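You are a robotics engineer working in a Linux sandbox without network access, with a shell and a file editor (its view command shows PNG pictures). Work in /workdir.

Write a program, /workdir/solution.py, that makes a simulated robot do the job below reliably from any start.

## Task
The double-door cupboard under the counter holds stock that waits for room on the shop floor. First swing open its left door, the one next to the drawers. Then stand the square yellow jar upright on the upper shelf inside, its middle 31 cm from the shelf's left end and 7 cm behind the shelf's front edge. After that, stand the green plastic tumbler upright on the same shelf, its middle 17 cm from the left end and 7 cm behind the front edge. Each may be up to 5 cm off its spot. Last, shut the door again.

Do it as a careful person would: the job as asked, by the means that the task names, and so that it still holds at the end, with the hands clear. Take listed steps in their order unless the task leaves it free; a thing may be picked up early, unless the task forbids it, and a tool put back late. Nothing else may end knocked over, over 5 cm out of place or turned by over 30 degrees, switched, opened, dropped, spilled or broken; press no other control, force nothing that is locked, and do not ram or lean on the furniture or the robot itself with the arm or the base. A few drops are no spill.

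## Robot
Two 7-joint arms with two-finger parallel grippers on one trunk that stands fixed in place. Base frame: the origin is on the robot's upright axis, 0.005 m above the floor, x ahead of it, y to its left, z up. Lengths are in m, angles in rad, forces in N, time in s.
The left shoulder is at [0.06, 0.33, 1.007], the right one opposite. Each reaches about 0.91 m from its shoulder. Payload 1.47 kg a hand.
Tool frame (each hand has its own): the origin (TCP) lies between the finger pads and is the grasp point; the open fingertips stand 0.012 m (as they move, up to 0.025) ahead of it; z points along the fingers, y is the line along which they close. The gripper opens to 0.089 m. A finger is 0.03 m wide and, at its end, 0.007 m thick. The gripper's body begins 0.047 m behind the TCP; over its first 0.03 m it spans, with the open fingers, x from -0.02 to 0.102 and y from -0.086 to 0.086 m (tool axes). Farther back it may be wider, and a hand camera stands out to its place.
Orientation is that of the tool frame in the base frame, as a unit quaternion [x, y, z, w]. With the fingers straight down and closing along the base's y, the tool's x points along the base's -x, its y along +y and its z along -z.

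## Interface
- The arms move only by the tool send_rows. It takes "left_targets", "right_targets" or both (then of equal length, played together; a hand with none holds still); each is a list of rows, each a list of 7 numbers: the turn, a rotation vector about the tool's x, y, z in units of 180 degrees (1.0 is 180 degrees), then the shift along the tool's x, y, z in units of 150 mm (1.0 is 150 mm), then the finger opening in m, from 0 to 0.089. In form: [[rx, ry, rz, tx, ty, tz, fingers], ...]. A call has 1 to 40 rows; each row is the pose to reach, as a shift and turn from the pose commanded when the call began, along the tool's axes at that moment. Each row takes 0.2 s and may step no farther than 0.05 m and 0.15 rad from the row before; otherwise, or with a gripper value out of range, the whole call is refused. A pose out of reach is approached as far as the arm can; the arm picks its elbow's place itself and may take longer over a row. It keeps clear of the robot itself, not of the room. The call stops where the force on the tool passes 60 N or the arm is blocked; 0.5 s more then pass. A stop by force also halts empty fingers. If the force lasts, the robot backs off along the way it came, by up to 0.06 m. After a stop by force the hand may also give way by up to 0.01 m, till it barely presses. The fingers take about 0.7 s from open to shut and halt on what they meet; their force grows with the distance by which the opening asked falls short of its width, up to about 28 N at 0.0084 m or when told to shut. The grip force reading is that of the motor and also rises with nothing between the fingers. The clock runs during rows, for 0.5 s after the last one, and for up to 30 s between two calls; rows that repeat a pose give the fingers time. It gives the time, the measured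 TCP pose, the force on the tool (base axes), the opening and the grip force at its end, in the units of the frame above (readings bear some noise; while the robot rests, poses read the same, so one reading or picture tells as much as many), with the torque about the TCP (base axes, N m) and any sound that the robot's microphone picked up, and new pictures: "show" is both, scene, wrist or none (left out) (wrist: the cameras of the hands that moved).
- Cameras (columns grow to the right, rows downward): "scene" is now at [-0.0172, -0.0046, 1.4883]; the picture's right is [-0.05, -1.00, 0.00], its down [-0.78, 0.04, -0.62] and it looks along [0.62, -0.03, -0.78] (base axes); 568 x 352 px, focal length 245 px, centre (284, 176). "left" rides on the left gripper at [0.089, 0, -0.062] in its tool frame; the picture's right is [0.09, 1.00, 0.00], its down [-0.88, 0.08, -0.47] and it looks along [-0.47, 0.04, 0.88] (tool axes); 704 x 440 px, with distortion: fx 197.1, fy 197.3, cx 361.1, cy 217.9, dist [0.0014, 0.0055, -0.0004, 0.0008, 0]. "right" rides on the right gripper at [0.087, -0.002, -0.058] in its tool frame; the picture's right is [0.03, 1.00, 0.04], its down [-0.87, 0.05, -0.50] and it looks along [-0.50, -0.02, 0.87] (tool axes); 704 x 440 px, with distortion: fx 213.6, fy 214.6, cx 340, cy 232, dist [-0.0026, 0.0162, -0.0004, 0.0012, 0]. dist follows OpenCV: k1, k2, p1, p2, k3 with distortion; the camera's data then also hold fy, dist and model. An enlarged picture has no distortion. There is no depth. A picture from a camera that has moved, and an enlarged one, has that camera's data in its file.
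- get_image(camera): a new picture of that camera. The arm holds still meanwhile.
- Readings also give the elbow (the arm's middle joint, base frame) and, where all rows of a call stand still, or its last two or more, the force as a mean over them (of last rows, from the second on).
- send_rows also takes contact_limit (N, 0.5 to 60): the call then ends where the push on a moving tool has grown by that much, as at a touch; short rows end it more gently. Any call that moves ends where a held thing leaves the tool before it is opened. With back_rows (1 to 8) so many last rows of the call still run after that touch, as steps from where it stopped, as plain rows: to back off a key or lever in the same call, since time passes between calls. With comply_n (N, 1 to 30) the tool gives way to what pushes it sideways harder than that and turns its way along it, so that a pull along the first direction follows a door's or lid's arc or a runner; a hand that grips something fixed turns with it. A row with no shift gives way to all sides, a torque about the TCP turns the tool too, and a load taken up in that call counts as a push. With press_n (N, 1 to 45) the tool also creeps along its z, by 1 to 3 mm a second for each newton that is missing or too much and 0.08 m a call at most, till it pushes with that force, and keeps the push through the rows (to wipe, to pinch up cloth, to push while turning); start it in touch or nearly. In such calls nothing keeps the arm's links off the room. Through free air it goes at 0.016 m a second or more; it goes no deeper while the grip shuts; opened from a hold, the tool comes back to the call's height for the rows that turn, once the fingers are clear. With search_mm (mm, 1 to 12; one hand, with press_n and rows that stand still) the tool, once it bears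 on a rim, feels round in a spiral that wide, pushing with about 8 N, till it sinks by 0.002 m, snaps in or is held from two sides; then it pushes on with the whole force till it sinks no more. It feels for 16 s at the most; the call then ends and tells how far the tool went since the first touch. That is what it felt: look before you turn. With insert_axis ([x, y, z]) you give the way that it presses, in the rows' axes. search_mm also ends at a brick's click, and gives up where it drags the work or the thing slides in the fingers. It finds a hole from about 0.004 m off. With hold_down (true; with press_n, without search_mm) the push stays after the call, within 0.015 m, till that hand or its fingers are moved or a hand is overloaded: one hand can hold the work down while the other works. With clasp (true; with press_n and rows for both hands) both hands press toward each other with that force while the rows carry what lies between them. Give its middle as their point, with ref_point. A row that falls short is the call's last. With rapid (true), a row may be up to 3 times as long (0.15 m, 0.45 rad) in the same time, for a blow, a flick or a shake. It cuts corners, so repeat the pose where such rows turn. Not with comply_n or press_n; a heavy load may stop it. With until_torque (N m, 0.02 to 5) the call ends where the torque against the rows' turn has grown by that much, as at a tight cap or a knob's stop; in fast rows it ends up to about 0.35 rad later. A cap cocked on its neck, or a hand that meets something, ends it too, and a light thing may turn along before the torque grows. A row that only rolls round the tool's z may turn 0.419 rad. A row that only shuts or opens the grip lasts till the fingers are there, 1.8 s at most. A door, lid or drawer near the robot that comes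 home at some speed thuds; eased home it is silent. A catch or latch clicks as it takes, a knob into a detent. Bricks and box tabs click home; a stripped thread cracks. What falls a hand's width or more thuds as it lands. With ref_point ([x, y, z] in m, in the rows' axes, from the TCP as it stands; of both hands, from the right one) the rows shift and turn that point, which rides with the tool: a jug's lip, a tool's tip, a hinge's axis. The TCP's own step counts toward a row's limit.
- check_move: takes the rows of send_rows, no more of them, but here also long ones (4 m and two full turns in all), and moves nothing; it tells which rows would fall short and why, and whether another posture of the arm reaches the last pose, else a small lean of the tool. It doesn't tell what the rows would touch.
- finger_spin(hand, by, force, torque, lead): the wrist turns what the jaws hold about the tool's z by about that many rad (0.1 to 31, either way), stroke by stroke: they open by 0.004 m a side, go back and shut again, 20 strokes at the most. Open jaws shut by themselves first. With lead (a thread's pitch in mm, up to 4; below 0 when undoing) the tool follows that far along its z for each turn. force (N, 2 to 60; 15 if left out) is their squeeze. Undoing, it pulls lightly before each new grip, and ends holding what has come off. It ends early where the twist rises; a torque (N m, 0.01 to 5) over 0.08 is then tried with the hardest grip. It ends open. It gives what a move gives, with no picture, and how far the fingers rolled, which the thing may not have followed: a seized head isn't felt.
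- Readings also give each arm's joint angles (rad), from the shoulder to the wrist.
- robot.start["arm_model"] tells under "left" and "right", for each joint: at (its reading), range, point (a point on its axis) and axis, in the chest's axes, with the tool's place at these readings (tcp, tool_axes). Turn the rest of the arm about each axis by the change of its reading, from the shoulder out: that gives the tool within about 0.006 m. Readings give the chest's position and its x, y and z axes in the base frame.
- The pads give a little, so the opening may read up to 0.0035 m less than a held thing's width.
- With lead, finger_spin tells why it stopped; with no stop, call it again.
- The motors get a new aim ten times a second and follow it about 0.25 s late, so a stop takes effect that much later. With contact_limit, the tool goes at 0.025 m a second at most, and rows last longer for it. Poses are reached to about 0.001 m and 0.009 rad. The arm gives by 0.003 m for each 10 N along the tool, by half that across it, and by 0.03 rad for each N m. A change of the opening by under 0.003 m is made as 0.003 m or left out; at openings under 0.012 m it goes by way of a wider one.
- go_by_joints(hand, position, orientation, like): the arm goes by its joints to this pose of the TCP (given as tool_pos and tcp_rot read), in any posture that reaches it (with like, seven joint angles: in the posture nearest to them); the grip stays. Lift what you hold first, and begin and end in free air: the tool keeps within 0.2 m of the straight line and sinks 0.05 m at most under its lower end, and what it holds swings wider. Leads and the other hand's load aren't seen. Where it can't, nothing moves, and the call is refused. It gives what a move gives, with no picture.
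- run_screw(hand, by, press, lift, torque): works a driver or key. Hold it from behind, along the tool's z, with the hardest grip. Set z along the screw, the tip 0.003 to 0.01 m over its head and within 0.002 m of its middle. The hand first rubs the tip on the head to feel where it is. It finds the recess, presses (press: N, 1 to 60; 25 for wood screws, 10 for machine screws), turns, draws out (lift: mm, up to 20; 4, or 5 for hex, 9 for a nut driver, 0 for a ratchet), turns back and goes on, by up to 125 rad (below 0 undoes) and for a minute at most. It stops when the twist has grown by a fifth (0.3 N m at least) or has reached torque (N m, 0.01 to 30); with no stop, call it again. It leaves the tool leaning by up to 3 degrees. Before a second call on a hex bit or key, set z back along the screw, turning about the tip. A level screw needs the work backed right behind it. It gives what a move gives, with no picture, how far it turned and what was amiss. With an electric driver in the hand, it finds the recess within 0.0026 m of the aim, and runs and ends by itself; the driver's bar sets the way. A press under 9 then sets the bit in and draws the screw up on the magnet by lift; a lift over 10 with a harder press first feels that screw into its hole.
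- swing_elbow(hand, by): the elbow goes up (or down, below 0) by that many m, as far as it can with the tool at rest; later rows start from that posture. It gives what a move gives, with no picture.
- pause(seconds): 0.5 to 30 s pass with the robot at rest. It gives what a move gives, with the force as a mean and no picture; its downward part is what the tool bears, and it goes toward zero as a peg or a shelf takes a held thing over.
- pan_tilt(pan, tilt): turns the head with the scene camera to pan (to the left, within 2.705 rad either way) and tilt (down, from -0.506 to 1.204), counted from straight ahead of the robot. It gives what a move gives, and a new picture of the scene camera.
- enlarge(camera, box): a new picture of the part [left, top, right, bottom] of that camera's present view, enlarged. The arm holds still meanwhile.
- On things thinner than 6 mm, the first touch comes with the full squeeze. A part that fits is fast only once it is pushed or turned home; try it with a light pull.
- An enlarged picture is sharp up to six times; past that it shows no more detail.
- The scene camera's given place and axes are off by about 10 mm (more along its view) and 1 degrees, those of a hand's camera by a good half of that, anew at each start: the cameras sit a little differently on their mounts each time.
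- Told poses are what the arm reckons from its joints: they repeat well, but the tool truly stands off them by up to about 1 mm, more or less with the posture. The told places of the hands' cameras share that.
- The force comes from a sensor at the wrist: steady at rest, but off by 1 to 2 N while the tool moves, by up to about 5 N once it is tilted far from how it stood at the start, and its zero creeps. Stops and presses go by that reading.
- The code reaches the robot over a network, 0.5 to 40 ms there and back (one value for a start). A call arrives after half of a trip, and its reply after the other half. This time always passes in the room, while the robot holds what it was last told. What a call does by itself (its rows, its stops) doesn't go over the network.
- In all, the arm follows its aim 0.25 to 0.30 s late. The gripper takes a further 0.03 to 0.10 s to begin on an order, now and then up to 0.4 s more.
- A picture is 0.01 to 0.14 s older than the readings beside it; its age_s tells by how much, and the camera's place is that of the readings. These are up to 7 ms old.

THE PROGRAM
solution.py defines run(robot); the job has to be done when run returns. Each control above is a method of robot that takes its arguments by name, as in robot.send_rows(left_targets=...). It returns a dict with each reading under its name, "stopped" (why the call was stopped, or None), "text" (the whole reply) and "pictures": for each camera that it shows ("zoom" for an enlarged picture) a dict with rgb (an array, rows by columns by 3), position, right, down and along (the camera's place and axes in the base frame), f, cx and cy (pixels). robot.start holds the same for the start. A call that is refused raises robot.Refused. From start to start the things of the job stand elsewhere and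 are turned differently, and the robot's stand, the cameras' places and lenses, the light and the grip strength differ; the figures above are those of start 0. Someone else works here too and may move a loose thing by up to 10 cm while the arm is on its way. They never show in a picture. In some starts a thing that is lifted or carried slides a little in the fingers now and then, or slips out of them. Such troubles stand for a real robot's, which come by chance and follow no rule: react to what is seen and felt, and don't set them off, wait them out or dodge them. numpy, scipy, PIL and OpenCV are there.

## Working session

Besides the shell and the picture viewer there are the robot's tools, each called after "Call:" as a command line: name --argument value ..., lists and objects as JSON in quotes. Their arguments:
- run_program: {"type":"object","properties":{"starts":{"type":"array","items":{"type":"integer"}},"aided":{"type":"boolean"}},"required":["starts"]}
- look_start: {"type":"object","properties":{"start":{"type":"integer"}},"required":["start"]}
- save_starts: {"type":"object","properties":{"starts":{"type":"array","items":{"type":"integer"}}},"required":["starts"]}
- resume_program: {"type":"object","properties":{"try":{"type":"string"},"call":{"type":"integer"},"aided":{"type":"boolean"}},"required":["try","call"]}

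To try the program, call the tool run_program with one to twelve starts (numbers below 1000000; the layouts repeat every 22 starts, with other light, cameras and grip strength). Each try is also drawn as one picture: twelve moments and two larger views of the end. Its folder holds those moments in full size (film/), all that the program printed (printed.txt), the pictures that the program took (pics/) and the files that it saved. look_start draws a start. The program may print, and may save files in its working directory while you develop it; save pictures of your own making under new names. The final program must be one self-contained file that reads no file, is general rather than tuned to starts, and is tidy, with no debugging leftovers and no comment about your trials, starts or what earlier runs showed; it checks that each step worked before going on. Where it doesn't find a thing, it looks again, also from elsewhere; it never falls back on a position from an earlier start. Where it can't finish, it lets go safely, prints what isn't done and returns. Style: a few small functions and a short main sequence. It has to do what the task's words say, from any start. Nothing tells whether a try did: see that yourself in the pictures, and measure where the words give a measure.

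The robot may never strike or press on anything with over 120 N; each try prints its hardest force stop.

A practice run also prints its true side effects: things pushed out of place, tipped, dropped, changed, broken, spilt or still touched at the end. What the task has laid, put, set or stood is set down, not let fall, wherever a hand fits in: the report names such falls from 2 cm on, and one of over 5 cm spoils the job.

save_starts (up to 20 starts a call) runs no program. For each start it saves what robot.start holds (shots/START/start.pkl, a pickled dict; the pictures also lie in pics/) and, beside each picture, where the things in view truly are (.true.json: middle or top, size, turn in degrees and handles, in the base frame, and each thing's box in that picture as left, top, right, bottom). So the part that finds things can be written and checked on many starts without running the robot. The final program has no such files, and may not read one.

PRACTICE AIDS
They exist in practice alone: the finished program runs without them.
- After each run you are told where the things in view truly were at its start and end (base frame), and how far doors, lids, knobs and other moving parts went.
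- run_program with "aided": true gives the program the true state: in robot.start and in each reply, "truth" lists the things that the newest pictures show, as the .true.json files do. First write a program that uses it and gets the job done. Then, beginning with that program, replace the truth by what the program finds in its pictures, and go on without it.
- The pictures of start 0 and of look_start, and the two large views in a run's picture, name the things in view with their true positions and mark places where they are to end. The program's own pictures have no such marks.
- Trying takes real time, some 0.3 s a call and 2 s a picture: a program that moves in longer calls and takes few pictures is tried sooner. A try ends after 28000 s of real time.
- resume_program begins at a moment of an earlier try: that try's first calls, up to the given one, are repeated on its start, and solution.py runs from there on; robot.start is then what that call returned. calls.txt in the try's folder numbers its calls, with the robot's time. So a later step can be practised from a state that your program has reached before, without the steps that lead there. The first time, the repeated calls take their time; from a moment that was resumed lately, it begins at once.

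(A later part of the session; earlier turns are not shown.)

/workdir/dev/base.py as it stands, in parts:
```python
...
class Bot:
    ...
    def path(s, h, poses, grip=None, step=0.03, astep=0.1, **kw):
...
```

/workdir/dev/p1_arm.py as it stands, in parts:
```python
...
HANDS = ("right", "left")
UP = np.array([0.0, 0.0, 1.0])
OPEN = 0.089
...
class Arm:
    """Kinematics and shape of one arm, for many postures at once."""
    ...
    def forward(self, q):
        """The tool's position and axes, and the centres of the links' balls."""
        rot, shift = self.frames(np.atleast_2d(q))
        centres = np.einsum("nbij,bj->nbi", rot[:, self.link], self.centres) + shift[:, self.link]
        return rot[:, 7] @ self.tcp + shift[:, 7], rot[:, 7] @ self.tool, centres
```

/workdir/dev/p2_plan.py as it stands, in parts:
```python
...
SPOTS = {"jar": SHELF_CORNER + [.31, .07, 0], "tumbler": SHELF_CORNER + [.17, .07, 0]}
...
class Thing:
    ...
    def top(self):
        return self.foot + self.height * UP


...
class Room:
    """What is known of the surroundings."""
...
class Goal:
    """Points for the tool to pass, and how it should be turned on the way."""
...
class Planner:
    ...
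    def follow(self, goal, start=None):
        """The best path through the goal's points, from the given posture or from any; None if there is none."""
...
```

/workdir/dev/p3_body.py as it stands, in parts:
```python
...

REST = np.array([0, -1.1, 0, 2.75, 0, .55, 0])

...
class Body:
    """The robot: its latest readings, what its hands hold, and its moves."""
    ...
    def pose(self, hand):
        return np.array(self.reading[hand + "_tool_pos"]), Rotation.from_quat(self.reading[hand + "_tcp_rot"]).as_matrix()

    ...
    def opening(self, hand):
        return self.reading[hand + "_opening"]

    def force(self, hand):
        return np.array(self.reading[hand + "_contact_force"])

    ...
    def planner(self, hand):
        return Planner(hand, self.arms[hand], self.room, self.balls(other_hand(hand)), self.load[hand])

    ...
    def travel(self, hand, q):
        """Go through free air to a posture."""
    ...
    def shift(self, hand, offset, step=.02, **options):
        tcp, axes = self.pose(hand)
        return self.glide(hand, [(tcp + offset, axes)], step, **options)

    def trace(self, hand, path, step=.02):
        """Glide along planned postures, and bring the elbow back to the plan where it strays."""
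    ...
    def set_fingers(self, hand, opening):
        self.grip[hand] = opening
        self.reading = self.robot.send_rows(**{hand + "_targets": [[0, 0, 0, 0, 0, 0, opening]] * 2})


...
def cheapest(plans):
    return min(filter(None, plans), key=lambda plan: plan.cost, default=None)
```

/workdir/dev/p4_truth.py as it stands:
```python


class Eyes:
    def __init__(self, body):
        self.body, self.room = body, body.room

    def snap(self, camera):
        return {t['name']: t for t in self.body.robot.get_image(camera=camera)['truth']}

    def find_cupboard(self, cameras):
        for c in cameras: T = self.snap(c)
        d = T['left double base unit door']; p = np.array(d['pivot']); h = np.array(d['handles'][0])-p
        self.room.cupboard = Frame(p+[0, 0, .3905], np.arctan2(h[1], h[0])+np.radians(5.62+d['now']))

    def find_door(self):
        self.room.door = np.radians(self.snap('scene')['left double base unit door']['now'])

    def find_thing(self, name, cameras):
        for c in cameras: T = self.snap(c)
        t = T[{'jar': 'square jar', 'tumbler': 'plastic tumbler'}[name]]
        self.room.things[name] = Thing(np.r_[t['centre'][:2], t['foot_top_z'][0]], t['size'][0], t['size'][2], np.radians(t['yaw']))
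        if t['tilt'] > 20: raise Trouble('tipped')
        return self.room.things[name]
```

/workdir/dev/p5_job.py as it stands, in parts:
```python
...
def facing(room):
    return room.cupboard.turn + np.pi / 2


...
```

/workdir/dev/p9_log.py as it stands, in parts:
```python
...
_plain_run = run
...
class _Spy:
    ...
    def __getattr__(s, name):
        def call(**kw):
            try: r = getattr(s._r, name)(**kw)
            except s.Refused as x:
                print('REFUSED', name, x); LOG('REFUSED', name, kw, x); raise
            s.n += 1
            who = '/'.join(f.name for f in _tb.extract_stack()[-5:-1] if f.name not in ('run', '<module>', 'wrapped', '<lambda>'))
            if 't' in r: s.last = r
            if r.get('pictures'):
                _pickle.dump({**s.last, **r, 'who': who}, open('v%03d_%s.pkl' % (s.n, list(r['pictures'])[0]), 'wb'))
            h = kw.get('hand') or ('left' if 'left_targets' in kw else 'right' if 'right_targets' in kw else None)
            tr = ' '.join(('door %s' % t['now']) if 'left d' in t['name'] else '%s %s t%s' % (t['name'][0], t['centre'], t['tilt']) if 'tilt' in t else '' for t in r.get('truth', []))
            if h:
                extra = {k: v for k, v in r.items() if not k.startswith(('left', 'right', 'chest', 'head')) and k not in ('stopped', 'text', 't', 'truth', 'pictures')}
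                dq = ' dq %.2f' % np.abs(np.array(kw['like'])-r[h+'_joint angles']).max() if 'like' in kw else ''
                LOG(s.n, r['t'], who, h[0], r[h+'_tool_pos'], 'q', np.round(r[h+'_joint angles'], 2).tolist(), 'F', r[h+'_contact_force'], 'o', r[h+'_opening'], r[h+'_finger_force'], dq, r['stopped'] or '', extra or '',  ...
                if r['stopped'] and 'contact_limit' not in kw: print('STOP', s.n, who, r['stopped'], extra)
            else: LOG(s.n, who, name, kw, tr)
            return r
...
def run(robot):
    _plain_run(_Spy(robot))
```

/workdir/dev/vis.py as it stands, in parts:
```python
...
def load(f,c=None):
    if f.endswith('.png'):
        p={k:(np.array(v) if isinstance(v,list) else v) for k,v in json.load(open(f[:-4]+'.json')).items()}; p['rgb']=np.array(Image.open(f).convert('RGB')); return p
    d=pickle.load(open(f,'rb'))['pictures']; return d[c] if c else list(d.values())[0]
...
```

View /workdir/runs/008_start10/film.png

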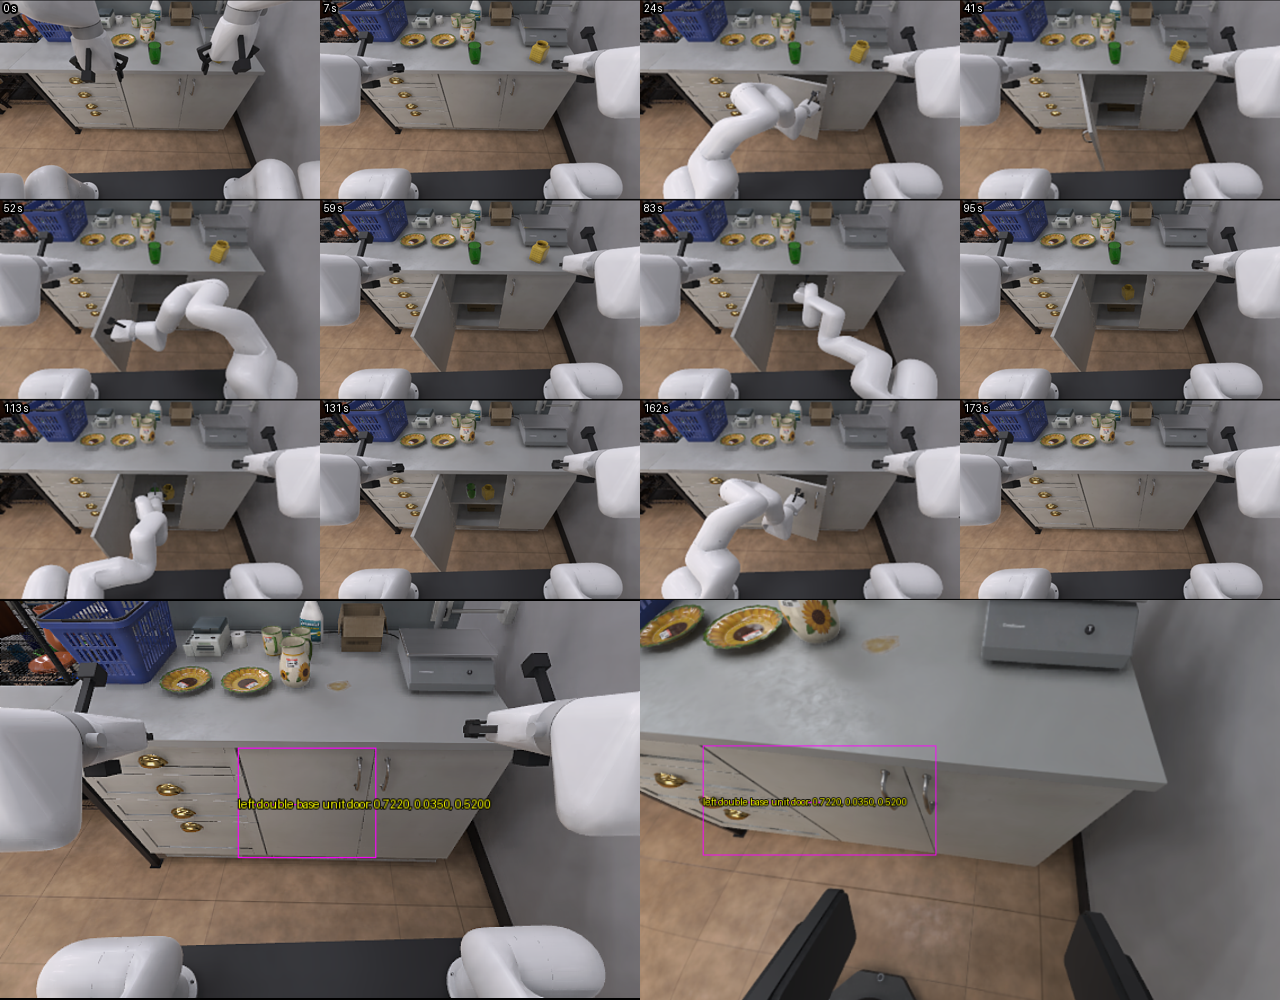

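```bash
cd /workdir/runs/008_start10; grep -E "stow|shift" log.txt | grep -v "travel" | sed 's/ q \[[^]]*\]//' | cut -c1-230 | tail -32
```

```text
54 stow/snap get_image {'camera': 'right'} door 94.2 s [0.778, -0.341, 0.966] t0  p [0.781, 0.019, 0.969] t0  s [1.12, -0.496, 1.12] t0
55 70.6 stow/set_fingers r [0.7761, -0.3403, 1.0296] F [0.1, -0.3, 5.1] o 0.0687 20.0    door 94.2 s [0.78, -0.341, 0.966] t0  p [0.781, 0.019, 0.969] t0  s [1.12, -0.496, 1.12] t0
56 stow/snap get_image {'camera': 'right'} door 94.2 s [0.78, -0.341, 0.966] t0  p [0.781, 0.019, 0.969] t0  s [1.12, -0.496, 1.12] t0
57 72.2 stow/trace/glide r [0.7748, -0.3408, 1.0695] F [-0.4, -0.3, -2.6] o 0.0687 19.8    door 94.2 s [0.779, -0.341, 1.006] t1  p [0.781, 0.019, 0.969] t0  s [1.12, -0.496, 1.12] t0
58 stow/snap get_image {'camera': 'right'} door 94.2 s [0.778, -0.341, 1.006] t1  p [0.781, 0.019, 0.969] t0  s [1.12, -0.496, 1.12] t0
64 stow/snap get_image {'camera': 'right'} door 94.2 s [0.73, -0.049, 0.652] t0  p [0.781, 0.019, 0.969] t0  s [1.06, 0.062, 0.985] t0 d [0.908, -0.399, 0.542] t0
65 82.7 stow/trace/glide r [0.8085, -0.0754, 0.6738] F [0.3, -0.3, -1.9] o 0.0687 20.0    door 94.2 s [0.813, -0.077, 0.61] t0  p [0.781, 0.019, 0.969] t0 d [0.908, -0.399, 0.542] t0  s [1.06, 0.062, 0.985] t0
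66 stow/snap get_image {'camera': 'right'} door 94.2 s [0.813, -0.077, 0.61] t0  p [0.781, 0.019, 0.969] t0 d [0.908, -0.399, 0.542] t0  s [1.06, 0.062, 0.985] t0
67 86.3 stow/shift/glide r [0.8088, -0.0743, 0.6498] F [-0.2, -0.2, -0.3] o 0.0687 19.8  stopped in row 15 (right hand): the force on the tool changed by as much as was asked; the commanded pose now lies on the row's line, as far 
68 87.6 stow/set_fingers r [0.809, -0.0753, 0.6497] F [-0.4, 0.0, 0.0] o 0.0887 0.0    door 94.2 s [0.813, -0.076, 0.586] t0  p [0.781, 0.019, 0.969] t0 d [0.908, -0.399, 0.542] t0  s [1.06, 0.062, 0.985] t0 s [1.004, -0.026, 0.27
69 89.7 stow/trace/glide r [0.7424, -0.0529, 0.6775] F [-0.4, 0.1, 0.1] o 0.0887 0.0    door 94.2 s [0.813, -0.076, 0.586] t0  p [0.781, 0.019, 0.969] t0  d [0.908, -0.399, 0.542] t0 s [1.06, 0.062, 0.985] t0
70 stow/find_thing/snap get_image {'camera': 'right'} door 94.2 s [0.813, -0.076, 0.586] t0  p [0.781, 0.019, 0.969] t0  d [0.908, -0.399, 0.542] t0 s [1.06, 0.062, 0.985] t0
74 stow/find_thing/snap get_image {'camera': 'scene'} door 94.2 s [0.813, -0.076, 0.586] t0  p [0.781, 0.019, 0.969] t0
75 97.4 stow/set_fingers l [0.4143, 0.3302, 1.1526] F [-0.4, 0.4, 0.1] o 0.0887 0.0    door 94.2 s [0.813, -0.076, 0.586] t0  p [0.781, 0.019, 0.969] t0
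78 stow/find_thing/snap get_image {'camera': 'left'} door 94.2 s [0.813, -0.076, 0.586] t0  p [0.781, 0.019, 0.969] t0 s [1.06, 0.062, 0.985] t0 s [1.037, 0.256, 0.922] t0
79 101.6 stow/trace/glide l [0.7228, 0.0437, 1.0339] F [-0.4, 1.2, 0.2] o 0.0887 0.0    door 94.2 s [0.813, -0.076, 0.586] t0  p [0.781, 0.019, 0.969] t0 s [1.06, 0.062, 0.985] t0 s [1.037, 0.256, 0.922] t0
80 stow/find_thing/snap get_image {'camera': 'left'} door 94.2 s [0.813, -0.076, 0.586] t0  p [0.781, 0.019, 0.969] t0 s [1.06, 0.062, 0.985] t0 s [1.037, 0.256, 0.922] t0
81 103.5 stow/trace/glide l [0.7782, 0.0207, 1.0063] F [-0.8, 1.3, 0.2] o 0.0887 0.0    door 94.2 s [0.813, -0.076, 0.586] t0  p [0.781, 0.019, 0.969] t0 s [1.06, 0.062, 0.985] t0 s [1.037, 0.256, 0.922] t0
82 stow/snap get_image {'camera': 'left'} door 94.2 s [0.813, -0.076, 0.586] t0  p [0.781, 0.019, 0.969] t0 s [1.06, 0.062, 0.985] t0 s [1.037, 0.256, 0.922] t0
83 104.9 stow/set_fingers l [0.7783, 0.0202, 1.0052] F [-0.8, 1.3, 0.5] o 0.076 20.2    door 94.2 s [0.813, -0.076, 0.586] t0  p [0.781, 0.019, 0.969] t0 s [1.06, 0.062, 0.985] t0 s [1.037, 0.256, 0.922] t0
84 stow/snap get_image {'camera': 'left'} door 94.2 s [0.813, -0.076, 0.586] t0  p [0.781, 0.019, 0.969] t0 s [1.06, 0.062, 0.985] t0 s [1.037, 0.256, 0.922] t0
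85 106.6 stow/trace/glide l [0.7785, 0.0198, 1.0555] F [-0.4, 1.5, -0.5] o 0.076 19.9    door 94.2 s [0.813, -0.076, 0.586] t0  p [0.781, 0.019, 1.02] t0 s [1.06, 0.062, 0.985] t0 s [1.037, 0.256, 0.922] t0
86 stow/snap get_image {'camera': 'left'} door 94.2 s [0.813, -0.076, 0.586] t0  p [0.781, 0.019, 1.02] t0 s [1.06, 0.062, 0.985] t0 s [1.037, 0.256, 0.922] t0
92 stow/snap get_image {'camera': 'left'} door 94.2 s [0.813, -0.076, 0.586] t0  p [0.732, 0.052, 0.659] t0 s [1.06, 0.062, 0.985] t0 s [1.037, 0.256, 0.922] t0
93 116.5 stow/trace/glide l [0.8164, 0.0635, 0.6558] F [-0.9, 0.8, -0.6] o 0.076 20.1    door 94.2 s [0.813, -0.076, 0.586] t0  p [0.82, 0.063, 0.619] t1 s [1.037, 0.256, 0.922] t0 s [1.06, 0.062, 0.985] t0 s [1.004, -0.026, 0.278
94 117.5 stow/trace/go l [0.816, 0.063, 0.6553] F [-0.6, 0.6, -0.6] o 0.076 20.5  dq 0.04   door 94.2 s [0.813, -0.076, 0.586] t0  p [0.819, 0.062, 0.619] t1 s [1.037, 0.256, 0.922] t0 s [1.06, 0.062, 0.985] t0 s [1.004, -0.026, 0
95 stow/snap get_image {'camera': 'left'} door 94.2 s [0.813, -0.076, 0.586] t0  p [0.819, 0.062, 0.619] t1 s [1.037, 0.256, 0.922] t0 s [1.06, 0.062, 0.985] t0 s [1.004, -0.026, 0.278] t0
96 121.5 stow/shift/glide l [0.8162, 0.0629, 0.6258] F [-0.8, 0.3, 0.5] o 0.076 20.0  stopped in row 18 (left hand): the force on the tool changed by as much as was asked; the commanded pose now lies on the row's line, as far alon
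97 122.7 stow/set_fingers l [0.8162, 0.0629, 0.6258] F [-0.4, 0.5, 0.2] o 0.0887 0.1    door 94.2 s [0.813, -0.076, 0.586] t0  p [0.819, 0.062, 0.589] t0 s [1.004, -0.026, 0.278] t0 s [1.037, 0.256, 0.922] t0 s [1.06, 0.062, 0.985
98 125.5 stow/trace/glide l [0.7478, 0.0545, 0.6583] F [-0.8, 0.5, 0.1] o 0.0887 0.0    door 94.2 s [0.813, -0.076, 0.586] t0  p [0.819, 0.062, 0.589] t0 s [1.06, 0.062, 0.985] t0 s [1.037, 0.256, 0.922] t0
99 stow/find_thing/snap get_image {'camera': 'left'} door 94.2 s [0.813, -0.076, 0.586] t0  p [0.819, 0.062, 0.589] t0 s [1.06, 0.062, 0.985] t0 s [1.037, 0.256, 0.922] t0
123 166.4 push_door/shift/glide l [0.6824, -0.0507, 0.797] F [-4.7, 3.8, 0.8] o 0.0 16.3  stopped in row 4 (left hand): the force on the tool changed by as much as was asked; the commanded pose now lies on the row's line, as far a
```

```bash
cd /workdir/dev && sed -i 's/2.75, 0, .55, 0/2.75, 0, .4, 0/' p3_body.py && python3 - <<'E'
s=open('p9_log.py').read()
s=s.replace("if 'tilt' in t else '' for t in r.get('truth', []))","for t in r.get('truth', []) if t['name'] in ('square jar', 'plastic tumbler', 'left double base unit door'))").replace("r['stopped'] or ''","(r['stopped'] or '')[:75]")
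s=s.replace("    _plain_run(_Spy(robot))","    try: _plain_run(_Spy(robot))\n    except Exception: print(_tb.format_exc()[-600:])")
open('p9_log.py','w').write(s)
E
cat p1_arm.py p2_plan.py p3_body.py p4_truth.py p5_job.py p9_log.py > ../solution.py; grep -m1 "stow/shift" ../runs/008_start10/log.txt | cut -c150-600;  grep -E "^12[0-5] " ../runs/008_start10/log.txt | sed 's/ q \[[^]]*\]//; s/stopped in.*hand)\(.*\)door/door/' | cut -c1-150; grep -c . ../runs/008_start10/log.txt; grep -o "{'[a-z_ ]*':" ../runs/008_start*/log.txt | sort | uniq -c
```

```text
w 15 (right hand): the force on the tool changed by as much as was asked; the commanded pose now lies on the row's line, as far along as the tool got {'stopped in row 15 (right hand)': "the force on the tool changed by as much as was asked; the commanded pose now lies on the row's line, as far along as the tool got"} door 94.2 s [0.813, -0.076, 0.586] t0  p [0.781, 0.019, 0.969] t0 d [0.908, -0.399, 0.542] t0  s [1.06, 0.062, 0.985] t0 s [1.004, -
120 161.7 push_door/trace/glide l [0.5809, -0.0147, 0.7967] F [-0.5, 1.5, 0.2] o 0.0 15.6    door 17.8 s [0.813, -0.076, 0.586] t0  p [0.819, 0.062, 0
121 163.0 push_door/trace/glide l [0.6337, -0.0374, 0.7961] F [-0.5, 1.3, 0.1] o 0.0 16.4   {'heard': 'click'} door 0.0 s [0.813, -0.076, 0.586] t0  p
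122 165.1 push_door/trace/glide l [0.6824, -0.0505, 0.7972] F [-16.3, 8.7, 3.8] o 0.0 16.4    door -0.0 s [0.813, -0.076, 0.586] t0  p [0.819, 0.062, 
123 166.4 push_door/shift/glide l [0.6824, -0.0507, 0.797] F [-4.7, 3.8, 0.8] o 0.0 16.3  door -0.0 s [0.813, -0.076, 0.586] t0  p [0.819, 0.062, 0.58
124 167.3 push_door/trace/glide l [0.6542, -0.0494, 0.7977] F [-0.4, 1.6, 0.3] o 0.0 16.4    door -0.0 s [0.813, -0.076, 0.586] t0  p [0.819, 0.062, 0
125 169.0 push_door/travel/go l [0.6089, 0.0422, 0.8785] F [-0.4, 1.5, -0.2] o 0.0 16.7  dq 0.01   door -0.0 s [0.813, -0.076, 0.586] t0  p [0.819, 0.
169
     33 ../runs/008_start10/log.txt:{'camera':
      1 ../runs/008_start10/log.txt:{'heard':
     30 ../runs/008_start4/log.txt:{'camera':
      1 ../runs/008_start4/log.txt:{'heard':
```

Call:
run_program --starts '[0,1,2,3,5,6,7,8,9,11]' --aided true

```text
start 0: the program ran to its end; ended at 155 s after 118 calls; force stops 0; side effects: none; picture: runs/009_start0/film.png
truly, at the start (base frame, m): left double base unit door middle [0.615, -0.09, 0.506], turned to 0.0 degrees (shut 0.0, open 108.0); square jar middle [0.698, -0.315, 0.954], turned -97.0 degrees; plastic tumbler middle [0.695, 0.005, 0.948], turned -4.0 degrees
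truly, at the end (base frame, m): left double base unit door middle [0.615, -0.09, 0.506], turned to -0.0 degrees (shut 0.0, open 108.0); square jar middle [0.704, -0.202, 0.574], turned -100.0 degrees; plastic tumbler middle [0.714, -0.062, 0.568], turned -32.0 degrees
truly, parts that move: left double base unit door turns from 0 (shut) to 108 (open) degrees: 0 at the start, 0 to 76.2 on the way, -0 at the end; right double base unit door turns from 0 (shut) to 108 (open) degrees: 0 at the start, 0 to 0 on the way, 0 at the end; shop scale tare button slides from 0 (shut) to 2 (open) mm: -0 at the start, -0 to -0 on the way, -0 at the end; top drawer slides from 0 (shut) to 475 (open) mm: 0 at the start, 0 to 0 on the way, 0 at the end

start 1: the program ran to its end; ended at 77 s after 53 calls; force stops 0; side effects: square jar was let fall 2 cm into its place; picture: runs/009_start1/film.png
truly, at the start (base frame, m): left double base unit door middle [0.564, -0.063, 0.516], turned to 0.0 degrees (shut 0.0, open 108.0); square jar middle [0.673, -0.348, 0.964], turned -33.0 degrees; plastic tumbler middle [0.706, -0.002, 0.963], turned -82.0 degrees
truly, at the end (base frame, m): left double base unit door middle [0.527, 0.265, 0.516], turned to 94.6 degrees (shut 0.0, open 108.0); square jar middle [0.674, -0.347, 0.964], turned -30.0 degrees; plastic tumbler middle [0.706, -0.002, 0.963], turned -82.0 degrees; sunflower jug middle [0.846, -0.269, 0.981], turned -137.0 degrees; sunflower mug middle [1.009, -0.266, 0.952], turned -145.0 degrees; shop scale middle [0.568, -0.724, 1.115], turned -128.0 degrees; open cardboard box middle [0.943, -0.635, 0.975], turned -129.0 degrees; sunflower plate middle [0.991, -0.082, 0.918], turned -59.0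 degrees
truly, parts that move: left double base unit door turns from 0 (shut) to 108 (open) degrees: 0 at the start, 0 to 94.6 on the way, 94.6 at the end; shop scale tare button slides from 0 (shut) to 2 (open) mm: -0 at the start, -0 to -0 on the way, -0 at the end; right double base unit door turns from 0 (shut) to 108 (open) degrees: 0 at the start, 0 to 0 on the way, 0 at the end
STOP 53 stow/trace/glide stopped in row 5 (right hand): the held thing left the tool; the commanded pose is now the measured one {'stopped in row 5 (right hand)': 'the held thing left the tool; the commanded pose is now the measured one'}
ecent call last):
  File "solution.py", line 672, in run
    try: _plain_run(_Spy(robot))
         ~~~~~~~~~~^^^^^^^^^^^^^
  File "solution.py", line 624, in run
    stow(body, eyes, name)
    ~~~~^^^^^^^^^^^^^^^^^^
  File "solution.py", line 591, in stow
    body.trace(hand, pick.path[3:], step=.01)
    ~~~~~~~~~~^^^^^^^^^^^^^^^^^^^^^^^^^^^^^^^
  File "solution.py", line 419, in trace
    raise Trouble(f"the {hand} arm was stopped: {stopped}")
<run_path>.Trouble: the right arm was stopped: stopped in row 5 (right hand): the held thing left the tool; the commanded pose is now the measured one

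start 2: the program ran to its end; ended at 147 s after 114 calls; force stops 0; side effects: none; picture: runs/009_start2/film.png
truly, at the start (base frame, m): left double base unit door middle [0.634, -0.102, 0.516], turned to 0.0 degrees (shut 0.0, open 108.0); square jar middle [0.758, -0.498, 0.968], turned -121.0 degrees; plastic tumbler middle [0.683, -0.139, 0.965], turned 47.0 degrees
truly, at the end (base frame, m): left double base unit door middle [0.634, -0.102, 0.516], turned to -0.0 degrees (shut 0.0, open 108.0); square jar middle [0.627, -0.245, 0.588], turned -134.0 degrees; top double base unit shelf top [0.685, -0.464, 0.526], turned -134.0 degrees; plastic tumbler middle [0.727, -0.142, 0.585], turned 20.0 degrees; shop scale tare button middle [0.428, -0.701, 0.97], slid to -0.0 (shut 0.0, open 0.002)
truly, parts that move: left double base unit door turns from 0 (shut) to 108 (open) degrees: 0 at the start, 0 to 90.1 on the way, -0 at the end; shop scale tare button slides from 0 (shut) to 2 (open) mm: -0 at the start, -0 to -0 on the way, -0 at the end; right double base unit door turns from 0 (shut) to 108 (open) degrees: 0 at the start, 0 to 0 on the way, 0 at the end; spray bottle trigger turns from 0 (shut) to 20 (open) degrees: -0 at the start, -0 to -0 on the way, -0 at the end

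start 3: the program ran to its end; ended at 147 s after 113 calls; force stops 0; side effects: none; picture: runs/009_start3/film.png
truly, at the start (base frame, m): left double base unit door middle [0.665, -0.261, 0.511], turned to 0.0 degrees (shut 0.0, open 108.0); square jar middle [0.681, -0.632, 0.961], turned 65.0 degrees; plastic tumbler middle [0.735, -0.416, 0.953], turned 169.0 degrees
truly, at the end (base frame, m): left double base unit door middle [0.665, -0.261, 0.511], turned to -0.0 degrees (shut 0.0, open 108.0); top double base unit shelf top [0.734, -0.62, 0.521], turned -131.0 degrees; plastic tumbler middle [0.76, -0.299, 0.573], turned 122.0 degrees
truly, parts that move: left double base unit door turns from 0 (shut) to 108 (open) degrees: 0 at the start, 0 to 90.3 on the way, -0 at the end; right double base unit door turns from 0 (shut) to 108 (open) degrees: 0 at the start, 0 to 0 on the way, 0 at the end; shop scale tare button slides from 0 (shut) to 2 (open) mm: -0 at the start, -0 to -0 on the way, -0 at the end

start 5: the program ran to its end; ended at 143 s after 111 calls; force stops 0; side effects: none; picture: runs/009_start5/film.png
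truly, at the start (base frame, m): left double base unit door middle [0.648, -0.224, 0.509], turned to 0.0 degrees (shut 0.0, open 108.0); square jar middle [0.622, -0.502, 0.958], turned -142.0 degrees; plastic tumbler middle [0.797, -0.138, 0.952], turned 119.0 degrees
truly, at the end (base frame, m): left double base unit door middle [0.648, -0.224, 0.509], turned to -0.0 degrees (shut 0.0, open 108.0); top double base unit shelf top [0.703, -0.585, 0.519], turned -133.0 degrees; plastic tumbler middle [0.74, -0.266, 0.572], turned 109.0 degrees
truly, parts that move: left double base unit door turns from 0 (shut) to 108 (open) degrees: 0 at the start, 0 to 90.4 on the way, -0 at the end; right double base unit door turns from 0 (shut) to 108 (open) degrees: 0 at the start, 0 to 0 on the way, 0 at the end; shop scale tare button slides from 0 (shut) to 2 (open) mm: -0 at the start, -0 to -0 on the way, -0 at the end; top drawer slides from 0 (shut) to 475 (open) mm: 0 at the start, 0 to 0 on the way, 0 at the end

start 6: the program ran to its end; ended at 165 s after 115 calls; force stops 0; side effects: none; picture: runs/009_start6/film.png
truly, at the start (base frame, m): left double base unit door middle [0.696, -0.04, 0.513], turned to 0.0 degrees (shut 0.0, open 108.0); square jar middle [0.747, -0.076, 0.966], turned -152.0 degrees; plastic tumbler middle [0.889, 0.029, 0.958], turned -172.0 degrees
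truly, at the end (base frame, m): left double base unit door middle [0.696, -0.04, 0.513], turned to -0.0 degrees (shut 0.0, open 108.0); square jar middle [0.801, -0.137, 0.586], turned -160.0 degrees; top double base unit shelf top [1.004, -0.236, 0.523], turned -85.0 degrees; plastic tumbler middle [0.776, 0.001, 0.578], turned -146.0 degrees
truly, parts that move: left double base unit door turns from 0 (shut) to 108 (open) degrees: 0 at the start, 0 to 94 on the way, -0 at the end; right double base unit door turns from 0 (shut) to 108 (open) degrees: 0 at the start, 0 to 0 on the way, 0 at the end

start 7: the program ran to its end; ended at 77 s after 57 calls; force stops 0; side effects: yellow jar is still touched; picture: runs/009_start7/film.png
truly, at the start (base frame, m): left double base unit door middle [0.663, 0.183, 0.51], turned to 0.0 degrees (shut 0.0, open 108.0); square jar middle [0.843, -0.2, 0.956], turned -96.0 degrees; plastic tumbler middle [0.673, 0.318, 0.958], turned 32.0 degrees
truly, at the end (base frame, m): left double base unit door middle [0.435, 0.42, 0.51], turned to 94.3 degrees (shut 0.0, open 108.0); square jar middle [0.844, -0.201, 0.956], turned -96.0 degrees; top double base unit shelf top [0.946, -0.048, 0.519], turned -91.0 degrees; plastic tumbler middle [0.673, 0.318, 0.958], turned 32.0 degrees; shop scale tare button middle [0.933, -0.397, 0.963], slid to -0.0 (shut 0.0, open 0.002); shop scale middle [1.077, -0.341, 1.109], turned -91.0 degrees; sunflower jug middle [1.018, 0.185, 0.975], turned -46.0 degrees
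truly, parts that move: left double base unit door turns from 0 (shut) to 108 (open) degrees: 0 at the start, 0 to 94.3 on the way, 94.3 at the end; right double base unit door turns from 0 (shut) to 108 (open) degrees: 0 at the start, 0 to 0 on the way, 0 at the end; shop scale tare button slides from 0 (shut) to 2 (open) mm: -0 at the start, -0 to -0 on the way, -0 at the end
STOP 57 stow/trace/glide stopped in row 3 (right hand): the held thing left the tool; the commanded pose is now the measured one {'stopped in row 3 (right hand)': 'the held thing left the tool; the commanded pose is now the measured one'}
ecent call last):
  File "solution.py", line 672, in run
    try: _plain_run(_Spy(robot))
         ~~~~~~~~~~^^^^^^^^^^^^^
  File "solution.py", line 624, in run
    stow(body, eyes, name)
    ~~~~^^^^^^^^^^^^^^^^^^
  File "solution.py", line 591, in stow
    body.trace(hand, pick.path[3:], step=.01)
    ~~~~~~~~~~^^^^^^^^^^^^^^^^^^^^^^^^^^^^^^^
  File "solution.py", line 419, in trace
    raise Trouble(f"the {hand} arm was stopped: {stopped}")
<run_path>.Trouble: the right arm was stopped: stopped in row 3 (right hand): the held thing left the tool; the commanded pose is now the measured one

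start 8: the program ran to its end; ended at 55 s after 47 calls; force stops 0; side effects: yellow jar is still touched; picture: runs/009_start8/film.png
truly, at the start (base frame, m): left double base unit door middle [0.625, -0.239, 0.506], turned to 0.0 degrees (shut 0.0, open 108.0); square jar middle [0.655, -0.555, 0.951], turned -73.0 degrees; plastic tumbler middle [0.767, -0.202, 0.946], turned -100.0 degrees
truly, at the end (base frame, m): left double base unit door middle [0.599, 0.077, 0.506], turned to 89.9 degrees (shut 0.0, open 108.0); square jar middle [0.657, -0.556, 0.986], turned -74.0 degrees; top double base unit shelf top [0.686, -0.6, 0.515], turned -133.0 degrees; plastic tumbler middle [0.767, -0.202, 0.946], turned -100.0 degrees; sunflower jug middle [0.893, -0.431, 0.971], turned -133.0 degrees; sunflower mug middle [0.996, -0.533, 0.942], turned 176.0 degrees; shop scale middle [0.583, -0.91, 1.105], turned -135.0 degrees; open cardboard box middle [0.963, -0.837, 0.965], turned -133.0 degrees
truly, parts that move: left double base unit door turns from 0 (shut) to 108 (open) degrees: 0 at the start, 0 to 90 on the way, 89.9 at the end; right double base unit door turns from 0 (shut) to 108 (open) degrees: 0 at the start, 0 to 0 on the way, 0 at the end; shop scale tare button slides from 0 (shut) to 2 (open) mm: -0 at the start, -0 to -0 on the way, -0 at the end
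Traceback (most recent call last):
  File "solution.py", line 672, in run
    try: _plain_run(_Spy(robot))
         ~~~~~~~~~~^^^^^^^^^^^^^
  File "solution.py", line 624, in run
    stow(body, eyes, name)
    ~~~~^^^^^^^^^^^^^^^^^^
  File "solution.py", line 595, in stow
    body.travel(hand, place.path[0])
    ~~~~~~~~~~~^^^^^^^^^^^^^^^^^^^^^
  File "solution.py", line 388, in travel
    raise Trouble(f"there is no clear way for the {hand} arm")
<run_path>.Trouble: there is no clear way for the right arm

start 9: the program ran to its end; ended at 160 s after 118 calls; force stops 0; side effects: none; picture: runs/009_start9/film.png
truly, at the start (base frame, m): left double base unit door middle [0.68, -0.045, 0.515], turned to 0.0 degrees (shut 0.0, open 108.0); square jar middle [0.88, -0.255, 0.965], turned -103.0 degrees; plastic tumbler middle [0.844, 0.137, 0.96], turned -9.0 degrees
truly, at the end (base frame, m): left double base unit door middle [0.68, -0.045, 0.515], turned to -0.0 degrees (shut 0.0, open 108.0); square jar middle [0.781, -0.147, 0.585], turned -107.0 degrees; top double base unit shelf top [0.974, -0.262, 0.524], turned -88.0 degrees; plastic tumbler middle [0.774, -0.011, 0.58], turned 8.0 degrees
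truly, parts that move: left double base unit door turns from 0 (shut) to 108 (open) degrees: 0 at the start, 0 to 94 on the way, -0 at the end; right double base unit door turns from 0 (shut) to 108 (open) degrees: 0 at the start, 0 to 0 on the way, 0 at the end; shop scale tare button slides from 0 (shut) to 2 (open) mm: -0 at the start, -0 to -0 on the way, -0 at the end; top drawer slides from 0 (shut) to 475 (open) mm: 0 at the start, 0 to 0 on the way, 0 at the end

start 11: the program ran to its end; ended at 146 s after 117 calls; force stops 0; side effects: none; picture: runs/009_start11/film.png
truly, at the start (base frame, m): left double base unit door middle [0.624, -0.203, 0.511], turned to 0.0 degrees (shut 0.0, open 108.0); square jar middle [0.617, -0.477, 0.956], turned 153.0 degrees; plastic tumbler middle [0.766, -0.173, 0.958], turned 92.0 degrees
truly, at the end (base frame, m): left double base unit door middle [0.624, -0.203, 0.511], turned to -0.0 degrees (shut 0.0, open 108.0); square jar middle [0.628, -0.347, 0.576], turned 130.0 degrees; top double base unit shelf top [0.698, -0.561, 0.52], turned -130.0 degrees; plastic tumbler middle [0.717, -0.241, 0.578], turned 96.0 degrees
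truly, parts that move: left double base unit door turns from 0 (shut) to 108 (open) degrees: 0 at the start, 0 to 90 on the way, -0 at the end; right double base unit door turns from 0 (shut) to 108 (open) degrees: 0 at the start, 0 to 0 on the way, 0 at the end; shop scale tare button slides from 0 (shut) to 2 (open) mm: -0 at the start, -0 to -0 on the way, -0 at the end
```

```bash
cd /workdir/runs; cat > ../dev/slides.py <<'E'
import re,sys,numpy as np
for f in sys.argv[1:]:
    out=[];last=None
    for l in open(f+'/log.txt'):
        m=re.match(r'(\d+) ([\d.]+) (\S+) [lr] (\[.*?\]) q .* F (\[.*?\]) o ([\d.]+) ([\d.]+)',l)
        if not m: continue
        p=np.array(eval(m[4]));o=float(m[6]);g=float(m[7])
        if (g>5 and o>.03) or 'left the tool' in l:
            for n,c,t in re.findall(r' ([sp]) (\[.*?\]) t(\d+)',l):
                d=np.array(eval(c))-p
                if np.linalg.norm(d)<.16:
                    if n!=last: out.append(f'\n   {n} g{g} o{o} Fz{eval(m[5])[2]}:'); last=n
                    out.append('%d/t%s%s'%(round(d[2]*1000),t,'LOST' if 'left the' in l else ''))
        else: last=None
    print(f,' '.join(out))
E
python3 ../dev/slides.py 009_* 008_*; grep -B3 "left the tool" 009_start[17]/log.txt | sed 's/ q \[[^]]*\]//; s/{.*}//' | cut -c1-230
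```

```text
009_start0 
   s g27.0 o0.0717 Fz1.7: -60/t0 -62/t0 -63/t1 -63/t1 -62/t1 -62/t0 -63/t0 -62/t0 -63/t0 
   p g27.1 o0.0731 Fz1.1: -28/t0 -29/t1 -29/t1 -29/t0 -28/t0 -29/t0 
   s g28.4 o0.0731 Fz0.4: -52/t0 
   p g28.4 o0.0731 Fz0.4: -28/t0 
   s g28.1 o0.0731 Fz1.5: -23/t0 
   p g28.1 o0.0731 Fz1.5: -29/t0
009_start1 
   s g27.5 o0.0632 Fz2.6: -64/t0 -104/t0LOST
009_start11 
   s g27.6 o0.0664 Fz6.4: -62/t0 -63/t1 -63/t0 -63/t0 -62/t1 -63/t1 -63/t0 -63/t1 -62/t0 
   p g28.0 o0.082 Fz2.5: -33/t0 -33/t0 -32/t0 -33/t0 -33/t0 -32/t0 
   s g27.7 o0.082 Fz-0.5: -66/t0 
   p g27.7 o0.082 Fz-0.5: -33/t0 
   s g27.8 o0.082 Fz0.6: -35/t0 
   p g27.8 o0.082 Fz0.6: -33/t0
009_start2 
   s g27.7 o0.068 Fz1.8: -64/t0 -64/t1 -64/t0 -64/t1 -65/t0 -64/t1 -64/t1 -64/t1 -64/t0 
   p g27.8 o0.0728 Fz0.2: -35/t0 -36/t0 -48/t2 -48/t2 -48/t2 -49/t3 -49/t2 
   s g25.5 o0.0721 Fz-0.3: -62/t0 
   p g25.5 o0.0721 Fz-0.3: -46/t1 
   s g26.1 o0.0721 Fz0.2: -43/t0 
   p g26.1 o0.0721 Fz0.2: -46/t1
009_start3 
   s g26.7 o0.0629 Fz4.5: -64/t1 -65/t2 -65/t1 -65/t1 -65/t1 -65/t1 -66/t1 -65/t1 -65/t1 
   p g27.9 o0.0772 Fz-0.3: -30/t0 -30/t1 -26/t2 -26/t3 -26/t3 -25/t3 -25/t3 
   s g22.7 o0.0755 Fz-0.3: -51/t0 
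   p g22.7 o0.0755 Fz-0.3: -21/t4 
   s g22.9 o0.0755 Fz0.5: -16/t0 
   p g22.9 o0.0755 Fz0.5: -22/t4
009_start5 
   s g26.8 o0.0581 Fz6.3: -66/t0 -66/t2 -66/t1 -65/t1 -65/t1 -66/t1 -65/t1 -66/t1 -65/t1 
   p g27.7 o0.0757 Fz1.0: -31/t0 -31/t1 -30/t0 -30/t1 -30/t0 -30/t1 
   s g28.3 o0.0757 Fz0.8: -54/t0 
   p g28.3 o0.0757 Fz0.8: -30/t0 
   s g28.0 o0.0757 Fz1.5: -25/t0 
   p g28.0 o0.0757 Fz1.5: -30/t0
009_start6 
   s g27.4 o0.066 Fz2.6: -65/t0 -65/t1 -65/t0 -65/t0 -65/t0 -66/t1 -65/t1 -65/t1 -65/t0 
   p g27.6 o0.08 Fz1.2: -31/t0 -32/t1 -30/t1 -31/t1 -31/t1 -32/t1 -31/t1 
   s g27.3 o0.08 Fz-0.8: -53/t0 
   p g27.3 o0.08 Fz-0.8: -32/t0 
   s g27.7 o0.08 Fz0.0: -23/t0 
   p g27.7 o0.08 Fz0.0: -31/t0
009_start7 
   s g24.7 o0.0775 Fz0.2: -58/t0 -78/t0LOST
009_start8 
   s g27.8 o0.0635 Fz7.9: -64/t0 -64/t2
009_start9 
   s g28.0 o0.062 Fz0.6: -66/t0 -66/t1 -66/t1 -66/t1 -66/t1 -66/t1 -68/t2 -68/t2 -68/t2 
   p g28.0 o0.0732 Fz0.1: -31/t0 -31/t0 -31/t0 -31/t1 -31/t0 -31/t1 -32/t0 
   s g25.9 o0.0724 Fz0.0: -57/t0 
   p g25.9 o0.0724 Fz0.0: -30/t1 
   s g25.9 o0.0724 Fz0.1: -57/t0 
   p g25.9 o0.0724 Fz0.1: -30/t1 
   s g26.3 o0.0724 Fz0.6: -26/t0 
   p g26.3 o0.0724 Fz0.6: -31/t1
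008_start10 
   s g20.0 o0.0687 Fz5.1: -64/t0 -63/t1 -64/t0 -63/t0 -63/t1 -64/t1 -63/t0 -64/t0 -64/t0 
   p g20.2 o0.076 Fz0.5: -36/t0 -36/t0 -36/t0 -36/t0 -37/t0 -37/t1 -37/t0 
   s g20.1 o0.076 Fz-0.6: -70/t0 
   p g20.1 o0.076 Fz-0.6: -37/t1 
   s g20.5 o0.076 Fz-0.6: -69/t0 
   p g20.5 o0.076 Fz-0.6: -36/t1 
   s g20.0 o0.076 Fz0.5: -40/t0 
   p g20.0 o0.076 Fz0.5: -37/t1
008_start4 
   s g27.2 o0.0687 Fz3.4: -65/t0 -65/t1 -65/t0 -66/t1 -66/t0 -66/t0 -66/t0 -66/t0 -66/t0 
   p g28.3 o0.0734 Fz0.7: -33/t0 -33/t0 -33/t1 -33/t1 -33/t0 -33/t0 -33/t0 
   s g28.1 o0.0734 Fz-0.2: -57/t0 
   p g28.1 o0.0734 Fz-0.2: -33/t0 
   s g27.7 o0.0734 Fz0.2: -28/t0 
   p g27.7 o0.0734 Fz0.2: -34/t0
009_start1/log.txt-50 stow/snap get_image  door 94.6 s [0.673, -0.348, 0.964] t0 p [0.706, -0.002, 0.963] t0
009_start1/log.txt-51 74.9 stow/set_fingers r [0.6699, -0.3471, 1.0277] F [0.0, -1.9, 2.6] o 0.0632 27.5    door 94.6 s [0.676, -0.347, 0.964] t0 p [0.706, -0.002, 0.963] t0
009_start1/log.txt-52 stow/snap get_image  door 94.6 s [0.676, -0.347, 0.964] t0 p [0.706, -0.002, 0.963] t0
009_start1/log.txt:53 77.0 stow/trace/glide r [0.671, -0.3483, 1.0679] F [-0.5, -1.9, -2.4] o 0.0 17.2  stopped in row 5 (right hand): the held thing left the tool; the commanded   door 94.6 s [0.674, -0.347, 0.964] t0 p [0.706, -
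--
009_start7/log.txt-54 stow/snap get_image  door 94.3 s [0.843, -0.2, 0.956] t0 p [0.673, 0.318, 0.958] t0
009_start7/log.txt-55 75.7 stow/set_fingers r [0.8399, -0.2009, 1.0139] F [-0.5, 1.6, 0.2] o 0.0775 24.7    door 94.3 s [0.843, -0.2, 0.956] t0 p [0.673, 0.318, 0.958] t0
009_start7/log.txt-56 stow/snap get_image  door 94.3 s [0.843, -0.2, 0.956] t0 p [0.673, 0.318, 0.958] t0
009_start7/log.txt:57 77.4 stow/trace/glide r [0.8404, -0.2007, 1.0341] F [-0.7, 1.9, -2.5] o 0.0648 25.2  stopped in row 3 (right hand): the held thing left the tool; the commanded   door 94.3 s [0.844, -0.201, 0.956] t0 p [0.673
```

```bash
cd /workdir/dev; cat > slides.py <<'E'
import re,sys,pickle
exec(open('/workdir/dev/p1_arm.py').read())
st=pickle.load(open('/workdir/shots/0/start.pkl','rb')); arms={h[0]:Arm(st,h) for h in HANDS}
for f in sys.argv[1:]:
    out=[];last=None
    for l in open(f+'/log.txt'):
        m=re.match(r'(\d+) ([\d.]+) (\S+) ([lr]) (\[.*?\]) q (\[.*?\]) F (\[.*?\]) o ([\d.]+) ([\d.]+)',l)
        if not m: continue
        p=np.array(eval(m[5]));o=float(m[8]);g=float(m[9]);R=arms[m[4]].forward(np.array(eval(m[6])))[1][0]
        if (g>5 and o>.03) or 'left the tool' in l:
            c=[(np.linalg.norm(np.array(eval(c))-p),n,np.array(eval(c))-p,t) for n,c,t in re.findall(r' ([sp]) (\[.*?\]) t(\d+)',l)]
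            if not c: continue
            _,n,d,t=min(c,key=lambda x:x[0]); v=np.array([d@np.cross(UP,R[:,1]),d@R[:,1],d[2]])*1000
            if n!=last: out.append(f'\n   {n} g{g} o{o} Fz{eval(m[7])[2]}:'); last=n; pv=v+99
            if np.abs(v-pv).max()>2.5 or 'left the' in l: out.append('[#%s %s fwd%d lat%d z%d t%s o%s%s]'%(m[1],m[3].split('/')[-2],*np.round(v),t,o,' LOST' if 'left the' in l else '')); pv=v
        else: last=None
    print(f.split('/')[-1],' '.join(out))
E
python3 slides.py ../runs/009_start{2,3,9}
cat > ex3.py <<'E'

def run(robot):
    room = Room(); body = Body(robot, room); eyes = Eyes(body)
    for hand in HANDS: body.travel(hand, REST)
    eyes.find_cupboard(["scene", *HANDS])
    for name in SPOTS: eyes.find_thing(name, ["scene"])
    done = set()
    for k in range(4):
        jar = room.things['jar']; g = jar.top - .034*UP
        heading = jar.turn + k*np.pi/2
        if np.cos(heading-facing(room)) < -.1 or k % 2 in done: continue
        plan = cheapest(body.planner(h).follow(Goal(g+np.outer([0.03, 0.04, 0], UP), heading, .5, [.12, .007, .007], firm=(30, 30, 30), touch=('jar',))) for h in HANDS)
        if not plan: continue
        done.add(k % 2); hand = plan.hand
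        body.travel(hand, plan.path[0])
        if np.linalg.norm(eyes.find_thing('jar', [hand]).foot-jar.foot) > .002: print('moved'); body.travel(hand, REST); continue
        body.trace(hand, plan.path[1:2]); eyes.snap(hand)
        st = body.shift(hand, -.04*UP, step=.004, contact_limit=4); eyes.snap(hand)
        f = body.force(hand)
        body.set_fingers(hand, 0.0); eyes.snap(hand)
        print(k, 'size', jar.width, 'opening', body.opening(hand), 'depth', round(jar.top[2]-body.pose(hand)[0][2], 4), bool(st), f)
        body.set_fingers(hand, OPEN)
        j2 = eyes.find_thing('jar', [hand]); print('  moved', j2.foot-jar.foot, np.degrees(j2.turn-jar.turn))
        body.trace(hand, plan.path[1::-1]); body.travel(hand, REST)
    for pan in (1.3, 2.6, -2.6): robot.pan_tilt(pan=pan, tilt=.5)
E
cat p1_arm.py p2_plan.py p3_body.py p4_truth.py p5_job.py ex3.py p9_log.py > ../solution.py
```

```text
009_start2 
   s g27.7 o0.068 Fz1.8: [#46 stow fwd2 lat0 z-64 t0 o0.068] 
   p g27.8 o0.0728 Fz0.2: [#76 stow fwd4 lat0 z-35 t0 o0.0728] [#80 travel fwd2 lat0 z-48 t2 o0.0721] [#86 trace fwd3 lat-1 z-46 t1 o0.0721]
009_start3 
   s g26.7 o0.0629 Fz4.5: [#46 stow fwd5 lat1 z-64 t1 o0.0629] 
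   p g27.9 o0.0772 Fz-0.3: [#73 stow fwd4 lat0 z-30 t0 o0.0772] [#77 travel fwd3 lat-1 z-26 t2 o0.0765] [#83 trace fwd3 lat-1 z-21 t4 o0.0755]
009_start9 
   s g28.0 o0.062 Fz0.6: [#51 stow fwd4 lat0 z-66 t0 o0.062] [#59 travel fwd6 lat0 z-68 t2 o0.06] 
   p g28.0 o0.0732 Fz0.1: [#79 stow fwd3 lat1 z-31 t0 o0.0732]
```

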